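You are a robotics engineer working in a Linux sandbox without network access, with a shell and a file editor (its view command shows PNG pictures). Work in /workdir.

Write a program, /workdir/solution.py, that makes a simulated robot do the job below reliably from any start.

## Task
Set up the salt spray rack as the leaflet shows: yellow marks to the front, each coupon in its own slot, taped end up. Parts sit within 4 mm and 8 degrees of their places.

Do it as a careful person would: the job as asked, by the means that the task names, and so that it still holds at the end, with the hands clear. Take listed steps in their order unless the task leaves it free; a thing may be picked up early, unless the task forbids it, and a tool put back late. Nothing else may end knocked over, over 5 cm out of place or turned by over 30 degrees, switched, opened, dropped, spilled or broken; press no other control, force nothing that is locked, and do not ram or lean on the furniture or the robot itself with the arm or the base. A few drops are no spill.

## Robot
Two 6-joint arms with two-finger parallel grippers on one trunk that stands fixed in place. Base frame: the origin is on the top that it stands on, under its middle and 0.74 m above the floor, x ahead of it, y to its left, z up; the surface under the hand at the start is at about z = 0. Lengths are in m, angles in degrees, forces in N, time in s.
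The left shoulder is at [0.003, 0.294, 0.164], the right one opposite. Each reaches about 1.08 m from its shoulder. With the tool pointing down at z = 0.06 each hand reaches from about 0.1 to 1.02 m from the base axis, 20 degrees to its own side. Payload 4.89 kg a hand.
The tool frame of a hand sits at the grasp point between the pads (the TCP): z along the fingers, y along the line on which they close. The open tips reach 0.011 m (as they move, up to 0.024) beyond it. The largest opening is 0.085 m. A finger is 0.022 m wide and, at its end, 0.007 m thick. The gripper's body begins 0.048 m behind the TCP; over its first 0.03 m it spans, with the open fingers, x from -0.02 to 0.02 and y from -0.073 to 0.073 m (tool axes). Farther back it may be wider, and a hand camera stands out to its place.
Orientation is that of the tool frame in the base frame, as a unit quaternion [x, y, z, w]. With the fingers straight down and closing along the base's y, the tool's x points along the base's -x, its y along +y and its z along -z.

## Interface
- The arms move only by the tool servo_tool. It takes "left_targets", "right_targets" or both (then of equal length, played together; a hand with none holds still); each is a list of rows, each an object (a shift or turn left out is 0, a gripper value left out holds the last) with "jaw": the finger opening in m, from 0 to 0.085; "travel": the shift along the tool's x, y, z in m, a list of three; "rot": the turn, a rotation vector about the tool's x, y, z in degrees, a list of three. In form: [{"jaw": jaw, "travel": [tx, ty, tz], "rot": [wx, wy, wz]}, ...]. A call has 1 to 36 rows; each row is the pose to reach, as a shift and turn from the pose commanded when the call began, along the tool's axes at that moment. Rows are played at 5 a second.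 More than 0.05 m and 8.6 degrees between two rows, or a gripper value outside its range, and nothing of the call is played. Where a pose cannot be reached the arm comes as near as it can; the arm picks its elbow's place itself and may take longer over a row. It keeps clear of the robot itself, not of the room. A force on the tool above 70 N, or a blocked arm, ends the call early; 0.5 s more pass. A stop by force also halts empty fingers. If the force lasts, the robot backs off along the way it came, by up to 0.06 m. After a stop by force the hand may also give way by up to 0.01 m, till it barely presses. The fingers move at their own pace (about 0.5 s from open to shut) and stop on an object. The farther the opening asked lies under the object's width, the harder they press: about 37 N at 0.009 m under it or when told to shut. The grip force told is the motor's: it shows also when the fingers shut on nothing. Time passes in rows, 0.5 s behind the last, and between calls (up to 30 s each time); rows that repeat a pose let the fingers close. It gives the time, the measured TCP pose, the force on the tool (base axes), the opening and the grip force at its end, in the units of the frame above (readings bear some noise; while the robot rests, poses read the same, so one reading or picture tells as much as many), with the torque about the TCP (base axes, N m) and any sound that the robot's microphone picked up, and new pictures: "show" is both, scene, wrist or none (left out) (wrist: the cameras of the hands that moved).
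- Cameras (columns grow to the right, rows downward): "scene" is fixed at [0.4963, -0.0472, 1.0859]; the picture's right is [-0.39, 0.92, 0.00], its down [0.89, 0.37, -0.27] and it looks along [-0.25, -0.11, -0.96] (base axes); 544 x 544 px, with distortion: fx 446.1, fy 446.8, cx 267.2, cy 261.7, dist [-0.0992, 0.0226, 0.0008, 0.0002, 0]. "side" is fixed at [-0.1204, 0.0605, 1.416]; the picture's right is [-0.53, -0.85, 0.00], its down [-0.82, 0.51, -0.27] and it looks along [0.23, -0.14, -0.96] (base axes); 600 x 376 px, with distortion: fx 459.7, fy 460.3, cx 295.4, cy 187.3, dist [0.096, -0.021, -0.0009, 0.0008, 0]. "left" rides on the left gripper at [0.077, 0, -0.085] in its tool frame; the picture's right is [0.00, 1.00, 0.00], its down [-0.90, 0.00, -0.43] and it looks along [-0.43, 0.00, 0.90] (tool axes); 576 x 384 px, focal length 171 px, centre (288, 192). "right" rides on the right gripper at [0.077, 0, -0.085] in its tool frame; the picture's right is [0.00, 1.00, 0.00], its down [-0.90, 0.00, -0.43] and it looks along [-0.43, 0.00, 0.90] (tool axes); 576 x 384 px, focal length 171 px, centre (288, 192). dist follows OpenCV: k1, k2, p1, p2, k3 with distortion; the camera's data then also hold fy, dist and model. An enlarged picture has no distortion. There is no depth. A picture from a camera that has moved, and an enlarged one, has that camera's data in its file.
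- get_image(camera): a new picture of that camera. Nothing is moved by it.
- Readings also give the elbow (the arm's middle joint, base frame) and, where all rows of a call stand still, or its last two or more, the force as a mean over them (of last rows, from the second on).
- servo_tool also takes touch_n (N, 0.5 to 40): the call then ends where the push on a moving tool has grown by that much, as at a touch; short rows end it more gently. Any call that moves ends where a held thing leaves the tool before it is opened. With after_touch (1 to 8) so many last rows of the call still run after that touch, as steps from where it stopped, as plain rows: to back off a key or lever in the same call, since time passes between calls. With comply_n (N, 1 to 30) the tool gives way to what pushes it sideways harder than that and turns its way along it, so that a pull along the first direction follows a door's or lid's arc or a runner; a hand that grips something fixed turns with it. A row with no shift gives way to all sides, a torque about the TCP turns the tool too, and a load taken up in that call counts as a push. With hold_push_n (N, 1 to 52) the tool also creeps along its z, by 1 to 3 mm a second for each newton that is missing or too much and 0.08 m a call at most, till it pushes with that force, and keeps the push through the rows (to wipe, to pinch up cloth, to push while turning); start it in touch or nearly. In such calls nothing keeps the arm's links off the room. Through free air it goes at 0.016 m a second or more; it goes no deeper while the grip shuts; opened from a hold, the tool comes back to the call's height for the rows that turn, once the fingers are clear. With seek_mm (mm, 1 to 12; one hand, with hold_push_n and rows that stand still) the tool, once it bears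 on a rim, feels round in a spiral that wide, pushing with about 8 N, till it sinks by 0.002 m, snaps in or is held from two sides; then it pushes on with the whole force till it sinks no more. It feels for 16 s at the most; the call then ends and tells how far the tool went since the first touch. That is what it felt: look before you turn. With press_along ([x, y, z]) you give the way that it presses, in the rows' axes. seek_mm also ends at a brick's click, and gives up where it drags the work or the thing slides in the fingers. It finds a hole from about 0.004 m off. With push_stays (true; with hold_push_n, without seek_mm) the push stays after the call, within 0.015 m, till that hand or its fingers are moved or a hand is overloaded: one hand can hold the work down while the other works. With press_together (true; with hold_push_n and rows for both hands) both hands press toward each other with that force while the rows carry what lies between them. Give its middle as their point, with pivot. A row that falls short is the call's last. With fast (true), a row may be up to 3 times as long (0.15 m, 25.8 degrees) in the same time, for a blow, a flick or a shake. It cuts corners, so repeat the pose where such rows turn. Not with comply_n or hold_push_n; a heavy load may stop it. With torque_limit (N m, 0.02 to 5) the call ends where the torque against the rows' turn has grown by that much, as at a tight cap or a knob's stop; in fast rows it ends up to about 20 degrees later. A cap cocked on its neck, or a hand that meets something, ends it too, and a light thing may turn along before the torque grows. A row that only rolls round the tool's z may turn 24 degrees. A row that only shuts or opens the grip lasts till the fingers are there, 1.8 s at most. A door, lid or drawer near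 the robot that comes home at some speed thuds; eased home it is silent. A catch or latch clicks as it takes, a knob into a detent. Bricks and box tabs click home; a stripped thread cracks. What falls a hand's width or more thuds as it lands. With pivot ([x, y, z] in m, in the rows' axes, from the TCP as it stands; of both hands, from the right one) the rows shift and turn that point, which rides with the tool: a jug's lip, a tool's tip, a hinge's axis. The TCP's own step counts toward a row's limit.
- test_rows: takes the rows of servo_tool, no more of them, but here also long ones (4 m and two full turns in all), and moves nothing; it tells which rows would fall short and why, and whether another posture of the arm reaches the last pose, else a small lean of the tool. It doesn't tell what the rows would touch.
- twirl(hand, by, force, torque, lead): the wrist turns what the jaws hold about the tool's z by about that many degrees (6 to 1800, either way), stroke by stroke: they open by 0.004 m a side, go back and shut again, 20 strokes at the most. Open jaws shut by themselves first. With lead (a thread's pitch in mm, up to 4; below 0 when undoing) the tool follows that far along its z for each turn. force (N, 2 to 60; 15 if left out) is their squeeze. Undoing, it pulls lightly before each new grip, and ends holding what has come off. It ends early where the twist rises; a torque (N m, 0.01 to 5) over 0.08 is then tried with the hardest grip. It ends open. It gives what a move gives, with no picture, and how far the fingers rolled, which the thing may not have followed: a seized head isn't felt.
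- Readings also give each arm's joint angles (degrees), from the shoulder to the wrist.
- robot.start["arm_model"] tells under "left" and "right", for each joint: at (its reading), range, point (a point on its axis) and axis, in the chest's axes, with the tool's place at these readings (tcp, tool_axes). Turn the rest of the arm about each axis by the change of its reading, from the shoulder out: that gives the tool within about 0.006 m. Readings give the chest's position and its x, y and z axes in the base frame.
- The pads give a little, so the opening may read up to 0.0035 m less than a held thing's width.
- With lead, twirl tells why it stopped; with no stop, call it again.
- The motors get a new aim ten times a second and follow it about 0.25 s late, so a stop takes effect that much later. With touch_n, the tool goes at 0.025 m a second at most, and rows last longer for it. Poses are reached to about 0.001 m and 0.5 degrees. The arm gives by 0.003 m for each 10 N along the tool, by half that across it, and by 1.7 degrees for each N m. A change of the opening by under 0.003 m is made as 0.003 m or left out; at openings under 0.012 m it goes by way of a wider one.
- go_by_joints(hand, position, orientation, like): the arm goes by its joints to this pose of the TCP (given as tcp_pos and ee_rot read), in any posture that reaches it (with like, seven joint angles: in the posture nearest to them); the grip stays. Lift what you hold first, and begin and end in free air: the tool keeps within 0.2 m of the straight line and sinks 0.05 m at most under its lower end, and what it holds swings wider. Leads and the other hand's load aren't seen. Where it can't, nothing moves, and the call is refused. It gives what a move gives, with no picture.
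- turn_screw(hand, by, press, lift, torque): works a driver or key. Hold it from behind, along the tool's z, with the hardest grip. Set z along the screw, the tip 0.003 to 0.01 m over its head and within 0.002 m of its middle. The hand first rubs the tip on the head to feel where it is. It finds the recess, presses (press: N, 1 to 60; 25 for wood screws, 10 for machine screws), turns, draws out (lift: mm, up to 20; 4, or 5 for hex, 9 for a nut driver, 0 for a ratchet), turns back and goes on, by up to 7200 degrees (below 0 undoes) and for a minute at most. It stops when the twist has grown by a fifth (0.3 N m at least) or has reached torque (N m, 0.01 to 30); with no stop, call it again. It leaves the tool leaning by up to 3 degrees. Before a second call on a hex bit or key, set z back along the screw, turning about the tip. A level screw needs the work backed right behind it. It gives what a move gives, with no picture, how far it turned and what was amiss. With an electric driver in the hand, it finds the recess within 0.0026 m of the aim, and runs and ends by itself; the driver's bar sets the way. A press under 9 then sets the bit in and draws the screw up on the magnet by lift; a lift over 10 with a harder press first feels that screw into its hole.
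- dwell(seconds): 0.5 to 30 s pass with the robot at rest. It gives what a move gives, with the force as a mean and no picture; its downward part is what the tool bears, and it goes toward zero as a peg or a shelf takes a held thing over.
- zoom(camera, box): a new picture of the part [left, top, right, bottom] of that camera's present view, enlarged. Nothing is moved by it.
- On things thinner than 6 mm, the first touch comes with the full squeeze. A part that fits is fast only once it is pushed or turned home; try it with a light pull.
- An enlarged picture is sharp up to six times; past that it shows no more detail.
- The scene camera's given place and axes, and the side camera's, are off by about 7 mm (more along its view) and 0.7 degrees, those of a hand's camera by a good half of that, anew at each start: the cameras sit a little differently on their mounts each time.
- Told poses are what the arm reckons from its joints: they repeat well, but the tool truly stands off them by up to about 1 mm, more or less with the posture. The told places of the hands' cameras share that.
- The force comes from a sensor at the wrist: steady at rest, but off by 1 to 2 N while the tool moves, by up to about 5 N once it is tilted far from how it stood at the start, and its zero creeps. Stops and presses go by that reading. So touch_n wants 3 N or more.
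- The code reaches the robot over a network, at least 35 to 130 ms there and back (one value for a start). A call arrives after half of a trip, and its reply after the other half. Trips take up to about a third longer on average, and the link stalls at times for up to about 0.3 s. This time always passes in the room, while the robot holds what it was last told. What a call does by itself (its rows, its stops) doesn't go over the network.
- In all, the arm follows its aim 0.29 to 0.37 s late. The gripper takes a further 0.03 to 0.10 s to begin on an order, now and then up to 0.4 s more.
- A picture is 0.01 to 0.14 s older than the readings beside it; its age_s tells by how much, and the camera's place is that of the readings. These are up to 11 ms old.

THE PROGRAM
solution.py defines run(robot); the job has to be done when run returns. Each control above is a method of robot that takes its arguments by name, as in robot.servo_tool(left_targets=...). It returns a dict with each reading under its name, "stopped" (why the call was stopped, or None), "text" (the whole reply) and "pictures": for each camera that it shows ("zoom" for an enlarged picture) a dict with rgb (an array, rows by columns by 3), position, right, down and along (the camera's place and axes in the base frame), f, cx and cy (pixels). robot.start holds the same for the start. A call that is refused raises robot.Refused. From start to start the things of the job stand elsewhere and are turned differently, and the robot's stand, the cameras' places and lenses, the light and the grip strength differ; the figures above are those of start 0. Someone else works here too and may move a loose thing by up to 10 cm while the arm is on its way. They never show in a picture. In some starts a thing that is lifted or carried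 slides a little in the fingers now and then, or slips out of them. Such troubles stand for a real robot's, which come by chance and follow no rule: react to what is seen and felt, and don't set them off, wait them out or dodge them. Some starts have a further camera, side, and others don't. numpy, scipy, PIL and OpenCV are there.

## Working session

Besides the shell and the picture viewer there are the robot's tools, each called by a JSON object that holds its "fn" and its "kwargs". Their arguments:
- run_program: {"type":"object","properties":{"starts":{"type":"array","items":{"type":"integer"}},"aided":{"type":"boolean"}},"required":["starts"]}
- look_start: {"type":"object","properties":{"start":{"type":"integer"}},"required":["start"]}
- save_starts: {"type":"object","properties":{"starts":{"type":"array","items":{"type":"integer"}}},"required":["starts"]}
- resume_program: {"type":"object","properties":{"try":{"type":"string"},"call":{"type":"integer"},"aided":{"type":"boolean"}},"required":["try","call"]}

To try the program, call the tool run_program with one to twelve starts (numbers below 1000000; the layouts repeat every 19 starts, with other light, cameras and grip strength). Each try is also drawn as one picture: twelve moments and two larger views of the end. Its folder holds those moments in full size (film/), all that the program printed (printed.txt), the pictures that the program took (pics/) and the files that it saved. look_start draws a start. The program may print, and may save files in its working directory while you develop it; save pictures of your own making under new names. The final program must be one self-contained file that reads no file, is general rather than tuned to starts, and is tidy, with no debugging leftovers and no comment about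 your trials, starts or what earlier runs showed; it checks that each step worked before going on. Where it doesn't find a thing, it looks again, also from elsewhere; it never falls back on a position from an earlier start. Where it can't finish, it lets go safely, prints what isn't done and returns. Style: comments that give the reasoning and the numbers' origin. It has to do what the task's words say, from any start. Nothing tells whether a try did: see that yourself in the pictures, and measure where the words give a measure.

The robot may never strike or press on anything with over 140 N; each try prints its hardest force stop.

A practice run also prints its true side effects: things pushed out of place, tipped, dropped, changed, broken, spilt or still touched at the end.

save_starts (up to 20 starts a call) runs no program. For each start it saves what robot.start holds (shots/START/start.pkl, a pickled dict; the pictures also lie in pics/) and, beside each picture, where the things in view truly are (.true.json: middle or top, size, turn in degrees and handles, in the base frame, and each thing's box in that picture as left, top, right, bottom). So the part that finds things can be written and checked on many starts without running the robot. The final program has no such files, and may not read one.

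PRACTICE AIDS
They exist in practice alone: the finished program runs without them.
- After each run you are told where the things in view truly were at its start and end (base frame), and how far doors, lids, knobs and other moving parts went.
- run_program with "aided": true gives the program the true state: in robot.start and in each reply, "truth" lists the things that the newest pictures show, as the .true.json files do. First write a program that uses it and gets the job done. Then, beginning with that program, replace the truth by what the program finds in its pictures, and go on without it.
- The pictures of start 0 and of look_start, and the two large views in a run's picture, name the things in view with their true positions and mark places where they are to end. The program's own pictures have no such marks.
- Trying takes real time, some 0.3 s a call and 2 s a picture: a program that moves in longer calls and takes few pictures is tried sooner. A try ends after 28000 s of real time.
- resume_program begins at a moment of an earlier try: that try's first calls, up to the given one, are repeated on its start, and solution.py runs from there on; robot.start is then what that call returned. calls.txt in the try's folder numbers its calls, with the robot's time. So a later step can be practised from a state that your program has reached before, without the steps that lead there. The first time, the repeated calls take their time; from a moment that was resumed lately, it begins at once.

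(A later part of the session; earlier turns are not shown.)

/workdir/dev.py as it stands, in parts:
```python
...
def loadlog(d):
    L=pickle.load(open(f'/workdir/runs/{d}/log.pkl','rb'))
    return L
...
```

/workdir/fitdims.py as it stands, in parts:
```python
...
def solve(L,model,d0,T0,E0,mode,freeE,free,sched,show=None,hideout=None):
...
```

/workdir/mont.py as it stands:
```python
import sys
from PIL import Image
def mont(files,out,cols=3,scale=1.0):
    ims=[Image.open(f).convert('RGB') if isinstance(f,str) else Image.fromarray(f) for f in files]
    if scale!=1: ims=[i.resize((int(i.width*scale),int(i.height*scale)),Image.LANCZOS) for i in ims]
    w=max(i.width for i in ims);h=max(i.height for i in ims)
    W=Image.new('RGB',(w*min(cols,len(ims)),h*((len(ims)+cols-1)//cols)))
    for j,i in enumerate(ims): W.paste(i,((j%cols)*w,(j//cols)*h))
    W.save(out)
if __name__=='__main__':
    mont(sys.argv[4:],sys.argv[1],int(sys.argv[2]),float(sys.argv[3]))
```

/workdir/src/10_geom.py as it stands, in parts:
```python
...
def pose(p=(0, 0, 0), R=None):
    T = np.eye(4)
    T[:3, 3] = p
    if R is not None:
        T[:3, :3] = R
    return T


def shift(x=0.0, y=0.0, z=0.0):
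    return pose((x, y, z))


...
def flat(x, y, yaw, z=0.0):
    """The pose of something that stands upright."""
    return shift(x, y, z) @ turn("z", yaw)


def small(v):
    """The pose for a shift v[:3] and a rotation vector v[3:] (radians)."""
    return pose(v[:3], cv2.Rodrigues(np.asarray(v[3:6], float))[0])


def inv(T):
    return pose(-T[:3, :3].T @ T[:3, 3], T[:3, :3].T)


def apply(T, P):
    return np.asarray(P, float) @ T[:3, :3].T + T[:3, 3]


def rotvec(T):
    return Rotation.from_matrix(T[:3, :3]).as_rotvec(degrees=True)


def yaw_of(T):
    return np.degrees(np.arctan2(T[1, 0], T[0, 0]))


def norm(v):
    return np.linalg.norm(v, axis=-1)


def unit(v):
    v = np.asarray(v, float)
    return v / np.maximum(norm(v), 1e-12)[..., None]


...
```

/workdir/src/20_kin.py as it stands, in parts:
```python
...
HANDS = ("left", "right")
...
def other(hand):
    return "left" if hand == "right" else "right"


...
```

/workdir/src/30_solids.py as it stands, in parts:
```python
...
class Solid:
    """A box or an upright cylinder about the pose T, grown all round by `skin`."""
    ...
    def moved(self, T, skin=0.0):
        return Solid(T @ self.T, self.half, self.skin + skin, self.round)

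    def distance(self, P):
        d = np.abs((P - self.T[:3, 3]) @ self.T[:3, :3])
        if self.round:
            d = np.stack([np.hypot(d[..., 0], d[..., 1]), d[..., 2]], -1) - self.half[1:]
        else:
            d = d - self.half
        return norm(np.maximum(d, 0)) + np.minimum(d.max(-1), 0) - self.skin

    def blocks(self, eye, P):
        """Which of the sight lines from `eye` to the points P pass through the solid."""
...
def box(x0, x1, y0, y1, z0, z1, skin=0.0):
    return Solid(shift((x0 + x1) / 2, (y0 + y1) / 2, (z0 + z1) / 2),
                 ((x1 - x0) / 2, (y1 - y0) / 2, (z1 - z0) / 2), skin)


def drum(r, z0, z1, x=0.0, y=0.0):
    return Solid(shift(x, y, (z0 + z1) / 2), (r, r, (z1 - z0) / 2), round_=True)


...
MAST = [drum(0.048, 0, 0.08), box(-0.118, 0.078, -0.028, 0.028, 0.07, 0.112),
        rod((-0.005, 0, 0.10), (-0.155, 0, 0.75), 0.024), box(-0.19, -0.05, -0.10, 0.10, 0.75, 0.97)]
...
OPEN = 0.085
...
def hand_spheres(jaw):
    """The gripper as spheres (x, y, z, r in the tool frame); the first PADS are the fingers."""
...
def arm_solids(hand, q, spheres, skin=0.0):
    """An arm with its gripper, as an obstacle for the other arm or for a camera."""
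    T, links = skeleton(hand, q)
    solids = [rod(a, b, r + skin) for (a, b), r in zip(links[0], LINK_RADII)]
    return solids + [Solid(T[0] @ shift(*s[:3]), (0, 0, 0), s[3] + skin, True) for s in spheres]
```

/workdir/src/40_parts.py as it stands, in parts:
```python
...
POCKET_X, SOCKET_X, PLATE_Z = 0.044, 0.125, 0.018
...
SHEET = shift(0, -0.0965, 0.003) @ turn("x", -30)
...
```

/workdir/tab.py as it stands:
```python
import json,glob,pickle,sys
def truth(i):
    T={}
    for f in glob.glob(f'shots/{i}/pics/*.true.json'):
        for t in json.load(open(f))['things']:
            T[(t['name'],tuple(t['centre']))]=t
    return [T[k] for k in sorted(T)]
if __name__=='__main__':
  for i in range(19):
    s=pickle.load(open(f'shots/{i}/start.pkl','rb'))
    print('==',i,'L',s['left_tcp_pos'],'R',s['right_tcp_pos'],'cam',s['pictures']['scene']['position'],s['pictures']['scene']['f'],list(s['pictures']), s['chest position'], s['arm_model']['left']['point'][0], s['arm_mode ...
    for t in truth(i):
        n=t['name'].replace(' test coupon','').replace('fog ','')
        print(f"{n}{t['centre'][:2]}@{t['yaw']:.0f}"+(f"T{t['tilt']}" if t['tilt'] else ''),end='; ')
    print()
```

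View /workdir/v/a.png

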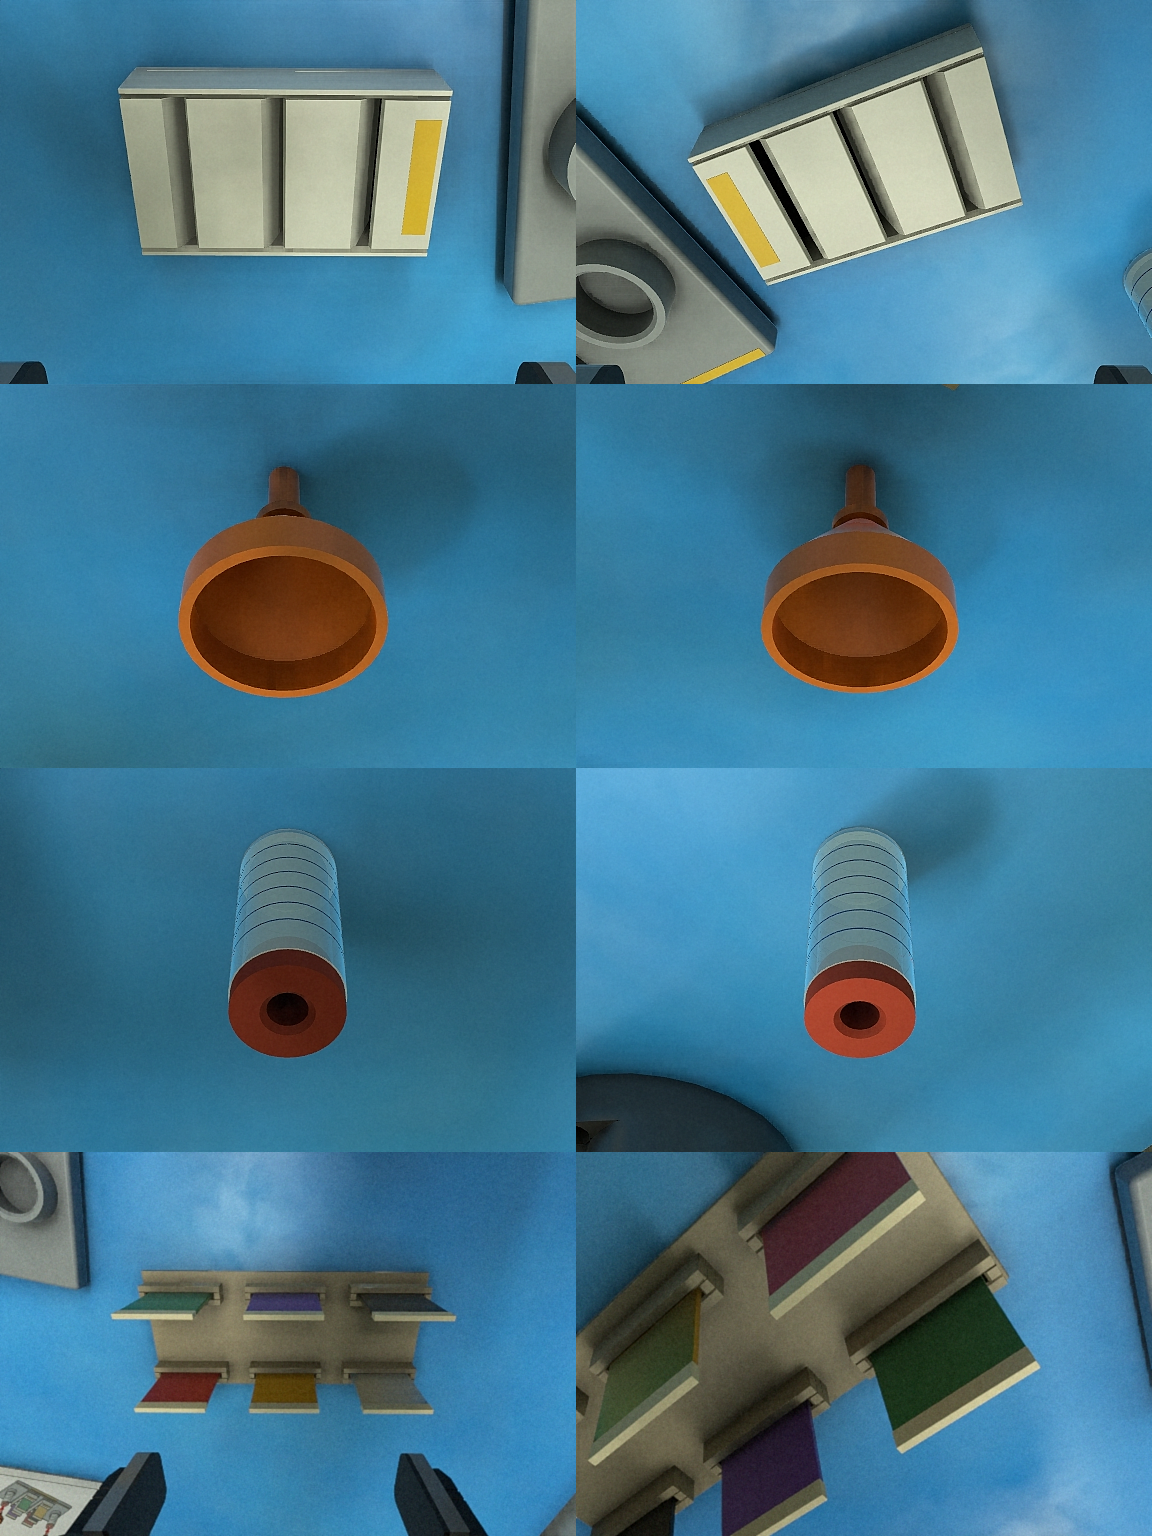

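```bash
cd /workdir && cat > src/35_looks.py <<'EOF'


# ------------------------------------------------------------------ how things look
class Block:
    """A painted convex piece of a thing: a box, or a cone about z with radii `foot` and `top`.

    A block without height is a mark on the one under it."""

    def __init__(self, solid, paint, foot=None):
        self.solid, self.paint = solid, paint
        x, y, z = solid.half
        if solid.round:
            a = np.radians(np.arange(0, 360, 6))
            top = x * np.column_stack([np.cos(a), np.sin(a)])
            low = top * (1 if foot is None else foot / x)
            self.solid = Solid(solid.T, (low[0, 0], low[0, 0], z), round_=True)
        else:
            low = top = np.array([(x, y), (-x, y), (-x, -y), (x, -y)])
        self.low, self.top = (apply(solid.T, np.insert(c, 2, h, 1)) for c, h in ((low, -z), (top, z)))
        self.axis, self.mark = solid.T[:3, 2], z == 0

    def edges(self):
        """Each edge's ends, the normals of its two faces, and whether it only shows in outline."""
        low, top = self.low, self.top
        low2, top2 = np.roll(low, -1, 0), np.roll(top, -1, 0)
        up = np.tile(self.axis, (len(top), 1))
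        if self.mark:
            return [(top, top2, up, 0 * up, False)]
        side = unit(np.cross(top2 - top, top - low))
        return [(top, top2, up, side, False), (low, low2, side, -up, False),
                (top, low, side, np.roll(side, 1, 0), self.solid.round)]

    def triangles(self):
        low, top = self.low, self.top
        low2, top2 = np.roll(low, -1, 0), np.roll(top, -1, 0)
        faces = [(top, top2, 0 * top + top.mean(0)), (low2, low, 0 * low + low.mean(0)),
                 (low, low2, top2), (low, top2, top)]
        return np.hstack(faces[:1] if self.mark else faces)


class Look:
    """Points on a thing's edges, `spacing` apart, and points spread over its faces."""

    def __init__(self, spacing, *blocks):
        self.blocks = blocks
        self.corners = np.vstack([(b.low, b.top)[i] for b in blocks for i in (0, 1)])
        self.centre = (self.corners.min(0) + self.corners.max(0)) / 2
        self.size = norm(self.corners - self.centre).max()
        rng = np.random.default_rng(0)
        rims, spots = [], []
        for i, block in enumerate(blocks):
            for A, B, N1, N2, smooth in block.edges():
                for j, (a, b, n1, n2) in enumerate(zip(A, B, N1, N2)):
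                    n = norm(b - a) / spacing
                    n = round(n) if n > 1 else int((j + 1) * n) - int(j * n)
                    rims += [(*(a + (k + 0.5) / n * (b - a)), *unit(b - a), *n1, *n2, smooth, i) for k in range(n)]
            a, b, c = block.triangles()
            N = np.cross(b - a, c - a) / 2
            area = norm(N).sum()
            # Small blocks get more than their share of points: they tell the most.
            n = int(70 * np.sqrt(area) / self.size) + 1
            t = np.searchsorted(np.cumsum(norm(N)), (np.arange(n) + 0.5) / n * area)
            P = np.einsum("nk,knx->nx", rng.dirichlet((1, 1, 1), n), [a[t], b[t], c[t]])
            bare = np.all([o.solid.distance(P) > (0.0002 if j > i else -0.0002)
                           for j, o in enumerate(blocks) if j != i] + [np.ones(n, bool)], 0)
            spots += [(*p, *normal, i) for p, normal in zip(P[bare], unit(N[t][bare]))]
        rims, spots = np.array(rims), np.array(spots)
        paints = np.array([PAINT_NAMES.index(b.paint) for b in blocks])
        self.rim, self.tangent, self.normal1, self.normal2 = np.split(rims[:, :12], 4, 1)
        self.smooth, self.rim_paint = rims[:, 12] > 0, paints[rims[:, 13].astype(int)]
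        self.spot, self.spot_normal = spots[:, :3], spots[:, 3:6]
        self.spot_paint = paints[spots[:, 6].astype(int)]
        self.solids = [b.solid.moved(np.eye(4), -0.0003) for b in blocks if not b.mark]

    def outline(self, eye):
        """The edge points that face the eye, and which of them are creases between two faces in view."""
        ray = eye - self.rim
        first, second = np.sum(self.normal1 * ray, 1) > 0, np.sum(self.normal2 * ray, 1) > 0
        crease = first & second
        i = np.flatnonzero((first | second) & ~(crease & self.smooth))
        # The edges run anticlockwise round their first face.
        outward = np.where(first[:, None], np.cross(self.tangent, self.normal1), np.cross(self.normal2, self.tangent))
        return i, outward[i], crease[i]
EOF
python3 - <<'EOF'
import re
s=open('/workdir/src/35_looks.py').read()
# edges run anticlockwise about the first face
s=s.replace("(low, low2, side, -up, False),","(low, low2, side, -up, False),")
open('/workdir/src/35_looks.py','w').write(s)
EOF
cat > src/33_paints.py <<'EOF'


# ------------------------------------------------------------------ colours
# A colour is log(red / green), log(blue / green) and log(brightness) after white balance.
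PAINTS = {
    "table": [((-0.85, 0.35, 4.7), (0.25, 0.08, 0.3))],
    "grey": [((-0.03, 0.02, 4.5), (0.08, 0.08, 0.45))],
    "white": [((-0.03, -0.03, 4.9), (0.08, 0.08, 0.4))],
    "shade": [((-0.03, -0.03, 4.0), (0.12, 0.12, 0.6))],
    "paper": [((0, 0, 5.0), (0.08, 0.08, 0.3))],
    "beige": [((0.05, -0.2, 4.5), (0.1, 0.1, 0.4))],
    "tape": [((0.0, -0.15, 4.7), (0.1, 0.1, 0.4))],
    "yellow": [((0.18, -1.0, 4.6), (0.1, 0.3, 0.3))],
    "orange": [((0.65, -0.6, 4.0), (0.15, 0.2, 0.4))],
    "cap": [((0.8, -0.1, 4.0), (0.2, 0.12, 0.4))],
    "clear": [((-0.35, 0.15, 4.8), (0.2, 0.12, 0.3))],
    "red": [((0.8, 0.1, 3.9), (0.25, 0.2, 0.4))],
    "purple": [((0.25, 0.6, 4.1), (0.15, 0.2, 0.4))],
    "black": [((-0.15, 0.1, 3.7), (0.15, 0.15, 0.4))],
    "nickel": [((-0.2, 0.1, 4.6), (0.25, 0.15, 0.3))],
    "brass": [((0.1, -0.7, 4.2), (0.2, 0.3, 0.3))],
    "green": [((-0.55, -0.35, 4.0), (0.2, 0.2, 0.4))],
}
PAINT_NAMES = list(PAINTS)


def colour(rgb):
    v = np.log(rgb + 10.0)
    return np.stack([v[..., 0] - v[..., 1], v[..., 2] - v[..., 1], v.mean(-1)], -1)


def likeness_table():
    """For each paint, how well each of 64^3 colours goes with it (1 to 0; a half at 3 spreads)."""
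    c = colour(np.stack(np.meshgrid(*[np.arange(64) * 4 + 2.0] * 3, indexing="ij"), -1).reshape(-1, 3))
    off = [np.min([norm((c - mean) / spread) for mean, spread in paint], 0) for paint in PAINTS.values()]
    return (1 / (1 + (np.array(off) / 3) ** 6)).astype(np.float32)


LIKENESS = likeness_table()
EOF
cat > src/60_views.py <<'EOF'


# ------------------------------------------------------------------ pictures
# A hand's camera in its tool frame (x right, y down, z ahead), as told.
MOUNT = pose((0.077, 0, -0.085), np.array([[0, 1, 0], [-0.9026, 0, -0.4305], [-0.4305, 0, 0.9026]]).T)
TABLE_RGB = np.array([52.0, 122.0, 175.0])


class Camera:
    """What has been found out about a camera: how it truly sits, and its colour cast."""

    def __init__(self):
        self.error, self.gain = np.eye(4), np.ones(3)


class View:
    """A picture with its camera's pose and the solids of the robot that may be in it."""

    def __init__(self, picture, camera, tool, robot):
        self.camera, self.robot, self.f = camera, robot, picture["f"]
        axes = np.column_stack([picture[k] for k in ("right", "down", "along")])
        self.told = pose((tool @ MOUNT)[:3, 3], Rotation.from_matrix(axes).as_matrix())
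        self.centre = np.array([picture["cx"], picture["cy"]]) - 0.5
        rgb = picture["rgb"] * camera.gain
        self.rgb = cv2.GaussianBlur(rgb.astype(np.float32), (0, 0), 0.8)
        self.last = np.array(rgb.shape[1::-1]) - 1
        self.code = (np.minimum(self.rgb, 255).astype(np.int32) // 4) @ np.array([4096, 64, 1], np.int32)

    @property
    def T(self):
        return self.told @ self.camera.error

    def project(self, X):
        d = apply(inv(self.T), X)
        return self.centre + self.f * d[..., :2] / np.maximum(d[..., 2:], 1e-4)

    def shows(self, uv, margin=3):
        return np.all((uv > margin) & (uv < self.last - margin), -1)

    def at(self, image, uv):
        u, v = np.moveaxis(np.clip(uv + 0.5, 0, self.last).astype(int), -1, 0)
        return image[v, u]

    def likeness(self, paint, uv):
        return LIKENESS[paint, self.at(self.code, uv)]

    def sees(self, X, solids):
        """Which points lie in the picture with neither the solids nor the robot before them."""
        seen, eye = self.shows(self.project(X)), self.T[:3, 3]
        if seen.any():
            middle = X[seen].mean(0)
            spread = norm(X[seen] - middle).max()
            for s in solids + self.robot:
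                t = np.clip((s.T[:3, 3] - eye) @ (middle - eye) / np.sum((middle - eye) ** 2), 0, 1)
                if norm(eye + t * (middle - eye) - s.T[:3, 3]) < norm(s.reach) * (1 + spread / norm(middle - eye)) + t * spread:
                    seen &= ~s.blocks(eye, X)
        return seen


# ------------------------------------------------------------------ fitting a thing to its edges
PEAKS = 4


class Edges:
    """A thing's edge points in one view, each with the picture's edges within `reach` (m) of it."""

    def __init__(self, view, look, T, solids, reach):
        eye = view.T[:3, 3]
        i, outward, crease = look.outline(apply(inv(T), eye))
        seen = view.sees(apply(T, look.rim[i]), solids + [s.moved(T) for s in look.solids])
        i, outward, self.crease = i[seen], outward[seen], crease[seen]
        self.view, self.X = view, apply(T, look.rim[i])
        if not len(i):
            return
        uv = view.project(self.X)
        along = unit(view.project(apply(T, look.rim[i] + 1e-5 * look.tangent[i])) - uv)
        out = along[:, ::-1] * [1, -1]
        out *= np.sign(np.sum(out * (view.project(apply(T, look.rim[i] + 1e-5 * outward)) - uv), 1))[:, None]
        # How the point moves along `out` in the picture (px) for a shift in the room (m).
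        self.rate = np.column_stack([np.sum(out * (view.project(self.X + d) - uv), 1) / 1e-5 for d in 1e-5 * np.eye(3)])
        self.scale = view.f / norm(self.X - eye)
        wide = int(min(reach * self.scale.mean(), 60)) + 4
        steps = np.arange(-wide, wide + 1)
        line = uv[:, None] + steps[:, None] * out[:, None]
        rgb = np.mean([cv2.remap(view.rgb, (line + k * along[:, None]).astype(np.float32), None, cv2.INTER_LINEAR,
                                 borderMode=cv2.BORDER_REPLICATE) for k in (-1.5, 0, 1.5)], 0)
        # A change of hue counts for more than one of brightness, which shadows make as well.
        change = rgb[:, 2:] - rgb[:, :-2]
        change = norm(change - 0.6 * change.mean(-1, keepdims=True))
        a, b, c = change[:, :-2], change[:, 1:-1], change[:, 2:]
        inside, outside = (view.likeness(look.rim_paint[i, None], line[:, 2:-2] + k * out[:, None]) for k in (-2.2, 2.2))
        merit = (b >= a) * (b > c) * b * b / (b * b + 4 ** 2) * (0.3 + 0.7 * inside)
        merit *= np.where(self.crease[:, None], 0.4, 1 - 0.4 * outside) * view.shows(line[:, 2:-2], 2)
        offset = steps[2:-2] + 0.5 * (a - c) / np.minimum(a - 2 * b + c, -1e-6)
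        best = np.argsort(-merit, 1)[:, :PEAKS]
        self.offset, self.merit = np.take_along_axis(offset, best, 1), np.take_along_axis(merit, best, 1)
        self.full = np.where(self.crease, 0.4, 1.0)

    def slopes(self, F):
        """The points' moves in the picture for small shifts and turns along and about the axes of F."""
        return np.hstack([self.rate @ F[:3, :3], np.cross(self.X - F[:3, 3], self.rate) @ F[:3, :3]])


def slack(shifts, turns):
    """How far a pose may be off along (mm) and about (degrees) the three axes."""
    return np.concatenate([np.array(shifts) / 1000, np.radians(turns)])


def align(edges, J, reach, tries):
    """The unknowns z (in units of their slack) that lay most edge points on edges; J is px per unit.

    Each try draws the points to the edges near them, in a range that narrows to a
    pixel; several tries keep a line from settling on its neighbour."""
    offset, merit, scale = (np.concatenate([getattr(e, k) for e in edges]) for k in ("offset", "merit", "scale"))
    rng = np.random.default_rng(0)
    z = rng.normal(size=(tries, J.shape[1]))
    z *= np.minimum(1, rng.uniform(0, 0.7 * reach, tries) / (np.std(z @ J.T / scale, 1) + 1e-9))[:, None]
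    z[0] = 0
    for width in np.geomspace(0.35 * reach, 0.00025, 9):
        sigma = np.hypot(width * scale, 0.8)
        miss = offset - (z @ J.T)[..., None]
        near = merit * np.exp(-0.5 * (miss / sigma[:, None]) ** 2)
        # Neighbouring points share their errors, so ten of them count as one.
        weight = 0.1 / (near.sum(-1) + 0.2) / sigma ** 2
        H = (J.T * (weight * near.sum(-1))[:, None]) @ J + np.eye(J.shape[1])
        z += np.linalg.solve(H, ((weight * np.sum(near * miss, -1)) @ J - 0.3 * z)[..., None])[..., 0]
    return z[np.argmax(near.max(-1).sum(-1) - 0.5 * np.sum(z * z, 1))]


def fit(look, T, views, solids, play, axes=None, reach=0.008):
    """The pose near T that suits the views best; `play` is the slack about `axes` (default: its own)."""
    while True:
        edges = [e for e in (Edges(v, look, T, solids, reach) for v in views) if len(e.X)]
        if not edges:
            return T
        F = T @ shift(*look.centre) if axes is None else axes
        z = align(edges, np.vstack([e.slopes(F) for e in edges]) * play, reach, 24 if reach > 0.002 else 1)
        T = F @ small(z * play) @ inv(F) @ T
        if reach < 0.002:
            return T
        reach /= 2.5


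def agreement(look, T, views, solids):
    """How much of the thing is in view, and the shares of its edges and colours that are found there."""
    found = due = painted = spots = 0
    for view in views:
        e = Edges(view, look, T, solids, 0.001)
        if len(e.X):
            sigma = np.hypot(0.0005 * e.scale, 1)[:, None]
            found += np.sum(np.max(e.merit * np.exp(-0.5 * (e.offset / sigma) ** 2), 1))
            due += e.full.sum()
        X = apply(T, look.spot)
        facing = np.sum(look.spot_normal @ T[:3, :3].T * unit(view.T[:3, 3] - X), 1).clip(0)
        facing *= view.sees(X, solids + [s.moved(T) for s in look.solids])
        painted += facing @ view.likeness(look.spot_paint, view.project(X))
        spots += facing.sum()
    return due, found / max(due, 1), painted / max(spots, 1)
EOF
cat > looks_tmp.py <<'EOF'
def painted(paint,*solids): return [Block(s,paint) for s in solids]
COLOURS=('red','purple','black','nickel','brass','green')
HOLDERS=[shift(x,y,0.004) for x in (-0.082,0,0.082) for y in (-0.034,0.034)]
LOOKS={
'base':Look(0.008,*painted('grey',box(-0.155,0.155,-0.065,0.065,0,PLATE_Z),*[s for x in (-1,1) for s in (box(-0.0335,0.0335,-0.0545,0.0545,0.017,0.025).moved(shift(x*POCKET_X)),drum(0.0215,0.017,0.034,x*SOCKET_X))]),Block(box(-0.151,0.151,-0.0625,-0.0585,PLATE_Z,PLATE_Z),'yellow')),
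'comb':Look(0.004,Block(box(-0.029,0.029,-0.05,0.05,0,0.026),'white'),Block(box(-0.02,0.02,-0.048,-0.04,0.026,0.026),'yellow'),*painted('shade',*[box(-0.025,0.025,y-0.0001,y+0.0073,0.026,0.026) for y in (-0.03,0,0.03)])),
'collector':Look(0.004,Block(drum(0.016,0,0.068),'clear'),Block(drum(0.016,0.067,0.075),'cap')),
'funnel':Look(0.004,Block(drum(0.028,0.06,0.072),'orange'),Block(drum(0.028,0.03,0.06),'orange',0.006),Block(drum(0.009,0.027,0.03),'orange'),Block(drum(0.005,0,0.029),'orange')),
'rest':Look(0.006,Block(box(-0.065,0.065,-0.022,0.022,0,0.034),'beige')),
'stand':Look(0.008,Block(box(-0.115,0.115,-0.05,0.05,0,0.004),'beige'),*painted('beige',*[box(-0.031,0.031,-0.008,0.008,-0.001,0.016).moved(T) for T in HOLDERS])),
'leaflet':Look(0.012,Block(box(-0.21,0.21,0,0.002,0,0.3).moved(SHEET),'paper')),
}
for c in COLOURS: LOOKS[c]=Look(0.004,Block(box(-0.025,0.025,-0.0015,0.0015,0,0.067),c),Block(box(-0.02525,0.02525,-0.00176,0.00176,0.0658,0.0753),'tape'))
EOF
cat > vd.py <<'EOF'
# vision development helpers
from dev import *
import time,sys,os
for f in ('10_geom','20_kin','30_solids','33_paints','35_looks','40_parts','60_views'): exec(open(f'/workdir/src/{f}.py').read())
exec(open('/workdir/looks_tmp.py').read())
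RUNS=['006_start%d'%i for i in (0,1,4,5,6,7,10,11,13,15,18,22)]+['005_start12','005_start3']
def kname(n):
    for k in COLOURS:
        if n.startswith(k+' '): return k
    return [k for k in ('stand','comb','collector','rest','funnel','base','leaflet') if k in n][0]
def tpose(t):
    k=kname(t['name']);c=t['centre']
    if t['tilt']>2: return None
    return flat(c[0],c[1],t['yaw'],t['foot_top_z'][0])
def mkview(l,cams):
    h=l['hand'];sp=hand_spheres(l['w'])
    rob=[Solid(l['T']@shift(*s[:3]),(0,0,0),s[3],True) for s in sp[:-3]]+arm_solids(h,l['q'][h],[],.01)[:7]+arm_solids(other(h),l['q'][other(h)],hand_spheres(OPEN),.01)+MAST
    v=View(dict(l['pic'],rgb=rgb(l)),cams[h],l['T'],rob);v.l=l;return v
def draw(v,items,solids=(),gain=1.25):
    im=np.clip(v.rgb*gain,0,255).astype('u1').copy()
    for look,T in items:
        e=Edges(v,look,T,list(solids),.001)
        if len(e.X):
            ok=np.max(e.merit*np.exp(-.5*(e.offset/1.3)**2),1)/e.full
            for u,o in zip(v.project(e.X),ok): cv2.circle(im,tuple((u*16).round().astype(int)),14,(0,255,0) if o>.4 else (255,0,255),-1,cv2.LINE_AA,4)
    return im
def whitebal(L,cams):
    for h in HANDS:
        px=np.vstack([rgb(l)[::4,::4].reshape(-1,3) for l in L if l['hand']==h and l['tag'].startswith('survey')]).astype(float)
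        c=colour(px);m=(c[:,0]<-.4)&(c[:,1]>.1)&(c[:,2]>4.1)
        cams[h].gain=TABLE_RGB/np.median(px[m],0)
EOF
cat > t1.py <<'EOF'
from vd import *
print({k:(len(v.rim),len(v.spot)) for k,v in LOOKS.items()})
for r in RUNS:
    L=loadlog(r);cams={h:Camera() for h in HANDS};whitebal(L,cams);print(r,[(TABLE_RGB/cams[h].gain).round() for h in HANDS])
L=loadlog('006_start1');cams={h:Camera() for h in HANDS};whitebal(L,cams);ims=[]
for i,n in ((16,'comb'),(21,'base'),(36,'red'),(35,'stand'),(96,'collector'),(116,'funnel'),(10,'leaflet'),(15,'rest')):
    l=L[i];v=mkview(l,cams);ts=[t for t in l['truth'] if kname(t['name'])==n]
    if not ts: print('none',n);continue
    T=tpose(min(ts,key=lambda t:norm(np.array(t['centre'])-l['T'][:3,3])));t=time.time()
    T2=fit(LOOKS[n],T,[v],[],slack((6,6,3),(0,0,3)),reach=.012);print(n,(T2[:3,3]-T[:3,3])*1e3,agreement(LOOKS[n],T2,[v],[]),time.time()-t)
    ims.append(draw(v,[(LOOKS[n],T2)]))
mont(ims,'v/a.png',2)
EOF
python3 t1.py
```

```text
{'base': (794, 223), 'comb': (288, 246), 'collector': (1240, 197), 'funnel': (1365, 329), 'rest': (140, 152), 'stand': (454, 282), 'leaflet': (240, 137), 'red': (184, 179), 'purple': (184, 179), 'black': (184, 179), 'nickel': (184, 179), 'brass': (184, 179), 'green': (184, 179)}
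006_start0 [array([ 50., 111., 149.]), array([ 47., 113., 157.])]
006_start1 [array([ 55., 129., 177.]), array([ 51., 115., 158.])]
006_start4 [array([ 65., 143., 185.]), array([ 58., 128., 158.])]
006_start5 [array([ 43., 110., 167.]), array([ 61., 136., 188.])]
006_start6 [array([ 49., 117., 173.]), array([ 53., 125., 183.])]
006_start7 [array([ 51., 118., 163.]), array([ 55., 124., 167.])]
006_start10 [array([ 48., 117., 169.]), array([ 47., 112., 160.])]
006_start11 [array([ 41.,  99., 141.]), array([ 41., 100., 142.])]
006_start13 [array([ 54., 123., 170.]), array([ 58., 132., 181.])]
006_start15 [array([ 58., 132., 179.]), array([ 47., 114., 160.])]
006_start18 [array([ 68., 154., 211.]), array([ 56., 132., 185.])]
006_start22 [array([ 52., 125., 171.]), array([ 56., 127., 171.])]
005_start12 [array([ 42.,  98., 133.]), array([ 45., 105., 136.])]
005_start3 [array([ 46., 110., 157.]), array([ 47., 107., 148.])]
comb [ 1.0633 -2.6422 -2.5328] (np.float64(203.60000000000002), np.float64(0.7061282258893729), np.float64(0.9786973284569092)) 0.037068843841552734
base [-5.3811 -1.7811 -3.1859] (np.float64(121.2), np.float64(0.3956794337041825), np.float64(0.8929997485936535)) 0.056223392486572266
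red [ 5.8707 -0.5428  1.1345] (np.float64(88.0), np.float64(0.6737178669478502), np.float64(0.871406689710494)) 0.03425955772399902
stand [ 4.3734 -0.517   2.2905] (np.float64(186.6), np.float64(0.47507009376074394), np.float64(0.7878048018958499)) 0.04636502265930176
collector [ 4.5148  1.1138 -5.4724] (np.float64(84.80000000000001), np.float64(0.6115315841365395), np.float64(0.9072426406836298)) 0.03288912773132324
funnel [ 2.1043  1.371  -2.281 ] (np.float64(75.2), np.float64(0.6180501391148959), np.float64(0.7228694732016941)) 0.029548168182373047
none leaflet
rest [ 1.3981 -2.0712 -0.0284] (np.float64(84.0), np.float64(0.6150784181603287), np.float64(0.8195989543219158)) 0.027000904083251953
```

View /workdir/v/a.png

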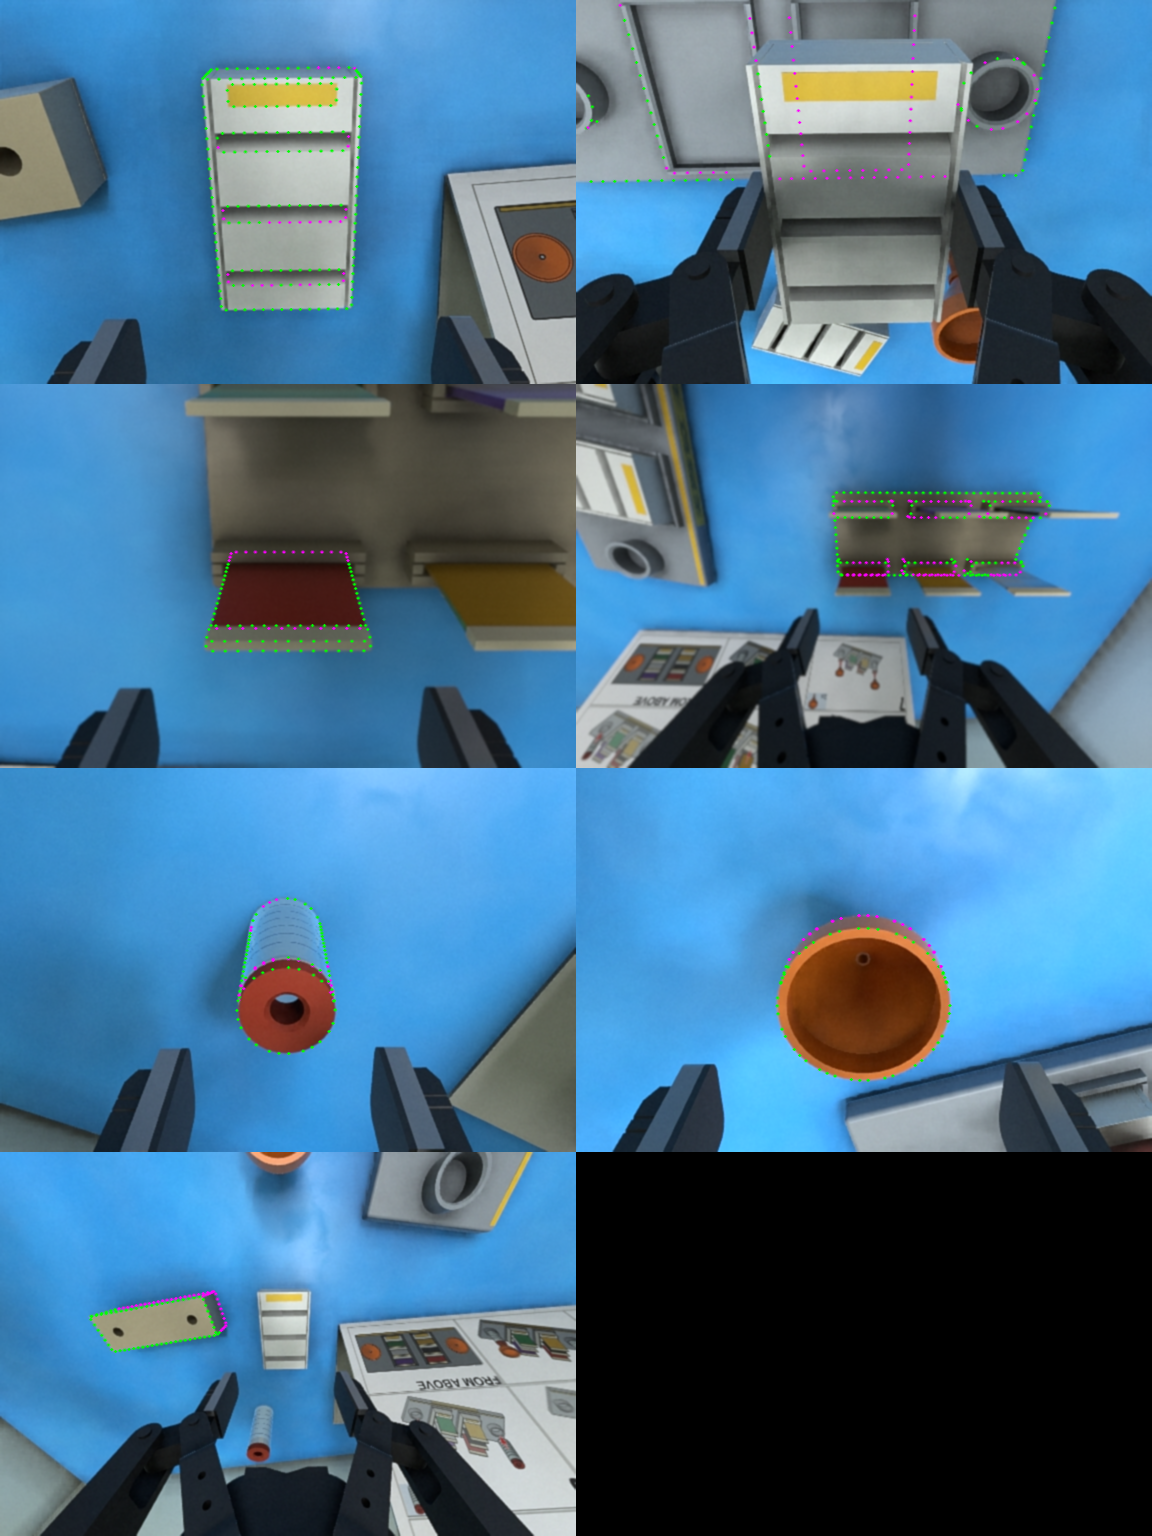

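```bash
cd /workdir && cat >> src/60_views.py <<'EOF'


STANDING = slack((8, 8, 0), (0, 0, 5))
# The task gives the hand cameras' error as about 4 mm and 0.4 degrees.
MOUNT_SLACK = slack((5, 5, 5), (0.5, 0.5, 0.5))


def calibrate(things, views, hiding):
    """Fits the places of standing things and the cameras' errors together.

    A camera's error turns with its hand while the things stay, so views from
    different sides tell the two apart."""
    cameras = list({id(v.camera): v.camera for v in views}.values())
    for reach in (0.016, 0.008, 0.004, 0.002, 0.001):
        edges, rows = [], []
        for i, thing in enumerate(things):
            for view in views:
                e = Edges(view, thing.look, thing.T, hiding(thing), reach)
                if len(e.X):
                    J = np.zeros((len(e.X), len(things) + len(cameras), 6))
                    J[:, i] = e.slopes(thing.T) * STANDING
                    J[:, len(things) + cameras.index(view.camera)] = -e.slopes(view.T) * MOUNT_SLACK
                    edges.append(e)
                    rows.append(J.reshape(len(J), -1))
        if not edges:
            return
        z = align(edges, np.vstack(rows), reach, 1).reshape(-1, 6)
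        for thing, step in zip(things, z):
            thing.T = thing.T @ small(step * STANDING)
        for camera, step in zip(cameras, z[len(things):]):
            camera.error = camera.error @ small(step * MOUNT_SLACK)
EOF
cat >> vd.py <<'EOF'
class Th:
    def __init__(s,name,T): s.name=name;s.look=LOOKS[name];s.T=T
    def solids(s): return [x.moved(s.T) for x in s.look.solids]
def err(c): return np.r_[c.error[:3,3]*1e3,rotvec(c.error)].round(2)
def world0(L):
    W=[]
    for l in L:
        if not l['tag'].startswith('survey'): break
        for t in l['truth']:
            T=tpose(t);k=kname(t['name'])
            if T is not None and not any(w.name==k and norm(w.T[:3,3]-T[:3,3])<.01 for w in W): W.append(Th(k,T))
    return W
def hider(W): return lambda t:[s for w in W if w is not t and norm(w.T[:2,3]-t.T[:2,3])<.3+w.look.size for s in w.solids()]
EOF
cat > t2.py <<'EOF'
from vd import *
L=pickle.load(open('runs/003_start12/e1.pkl','rb'))
print(L[0].keys(),[l['hand'] for l in L[:47]])
cams={h:Camera() for h in HANDS}
for c in cams.values(): c.gain=TABLE_RGB/[44,102,135]
V=[View(l['pic'],cams[l['hand']],l['T'],[Solid(l['T']@shift(*s[:3]),(0,0,0),s[3],True) for s in hand_spheres(OPEN)[:-3]]) for l in L[:47]]
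W=world0(loadlog('005_start12'));W=[w for w in W];print([(w.name,w.T[:3,3]) for w in W])
T0=[w.T.copy() for w in W]
t=time.time();calibrate(W,V,hider(W));print(time.time()-t,[err(c) for c in cams.values()])
for w,T in zip(W,T0): print(w.name,(w.T[:3,3]-T[:3,3])*1e3,round(yaw_of(inv(T)@w.T),2),np.round(agreement(w.look,w.T,V,hider(W)(w)),2))
pickle.dump(([(w.name,w.T) for w in W],[c.error for c in cams.values()]),open('e1fit.pkl','wb'))
mont([draw(V[i],[(w.look,w.T) for w in W],[s for w in W for s in w.solids()]) for i in (2,10,23,26,29,31,34,37,44,40)],'v/a.png',2)
EOF
python3 t2.py
```

```text
dict_keys(['hand', 'T', 'w', 'q', 'pic', 'tag']) ['right', 'right', 'right', 'right', 'right', 'right', 'right', 'right', 'right', 'right', 'right', 'right', 'right', 'right', 'right', 'right', 'right', 'right', 'right', 'right', 'right', 'right', 'right', 'right', 'right', 'right', 'right', 'right', 'right', 'right', 'right', 'right', 'right', 'right', 'right', 'left', 'left', 'left', 'left', 'left', 'left', 'left', 'left', 'left', 'left', 'left', 'left']
[('base', array([0.254, 0.025, 0.   ])), ('brass', array([0.349, 0.354, 0.004])), ('black', array([0.264, 0.419, 0.004])), ('red', array([0.367, 0.274, 0.004])), ('green', array([0.301, 0.259, 0.004])), ('nickel', array([0.331, 0.434, 0.004])), ('purple', array([0.283, 0.339, 0.004])), ('comb', array([ 0.253, -0.208,  0.   ])), ('collector', array([ 0.137, -0.292,  0.   ])), ('funnel', array([0.44 , 0.051, 0.   ])), ('comb', array([ 0.43 , -0.083,  0.   ])), ('collector', array([ 0.27 , -0.422,  0.   ])), ('funnel', array([ 0.437, -0.383,  0.   ])), ('leaflet', array([ 0.628, -0.001,  0.   ])), ('rest', array([ 0.41, -0.26,  0.  ])), ('stand', array([0.316, 0.346, 0.   ]))]
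7.089793920516968 [array([ 3.14, -0.84, -6.24, -0.13,  0.19, -0.15]), array([ 0.39,  4.61,  9.39, -0.17,  0.31, -0.07])]
base [0.5333 0.4264 0.    ] 0.21 [4832.      0.54    0.95]
brass [0.9234 0.3877 0.    ] -0.32 [836.     0.6    0.95]
black [1.076  0.5422 0.    ] -0.04 [463.2    0.68   0.93]
red [ 1.0913 -0.0329  0.    ] -0.26 [1026.2     0.68    0.92]
green [ 0.3939 -0.141   0.    ] -0.39 [1132.6     0.69    0.94]
nickel [0.7659 0.6027 0.    ] -0.44 [445.8    0.62   0.95]
purple [0.225  0.2164 0.    ] -0.34 [824.6    0.69   0.92]
comb [ 0.1492 -0.0798  0.    ] -0.39 [2844.8     0.69    0.93]
collector [ 0.0584 -1.6868  0.    ] -0.31 [145.     0.6    0.99]
funnel [ 0.5122 -0.2678  0.    ] 2.49 [492.     0.63   0.65]
comb [ 1.0777 -0.8098  0.    ] 0.36 [1249.6     0.63    0.88]
collector [ 0.419  -0.2516  0.    ] -1.35 [261.4    0.54   0.9 ]
funnel [0.1473 0.2678 0.    ] 0.84 [424.8    0.62   0.62]
leaflet [ 3.6814 -7.8117  0.    ] -0.29 [112.     0.76   0.75]
rest [ 0.3306 -0.0975  0.    ] -0.13 [312.8    0.68   0.75]
stand [0.8046 0.6299 0.    ] -0.29 [1777.      0.62    0.92]
```

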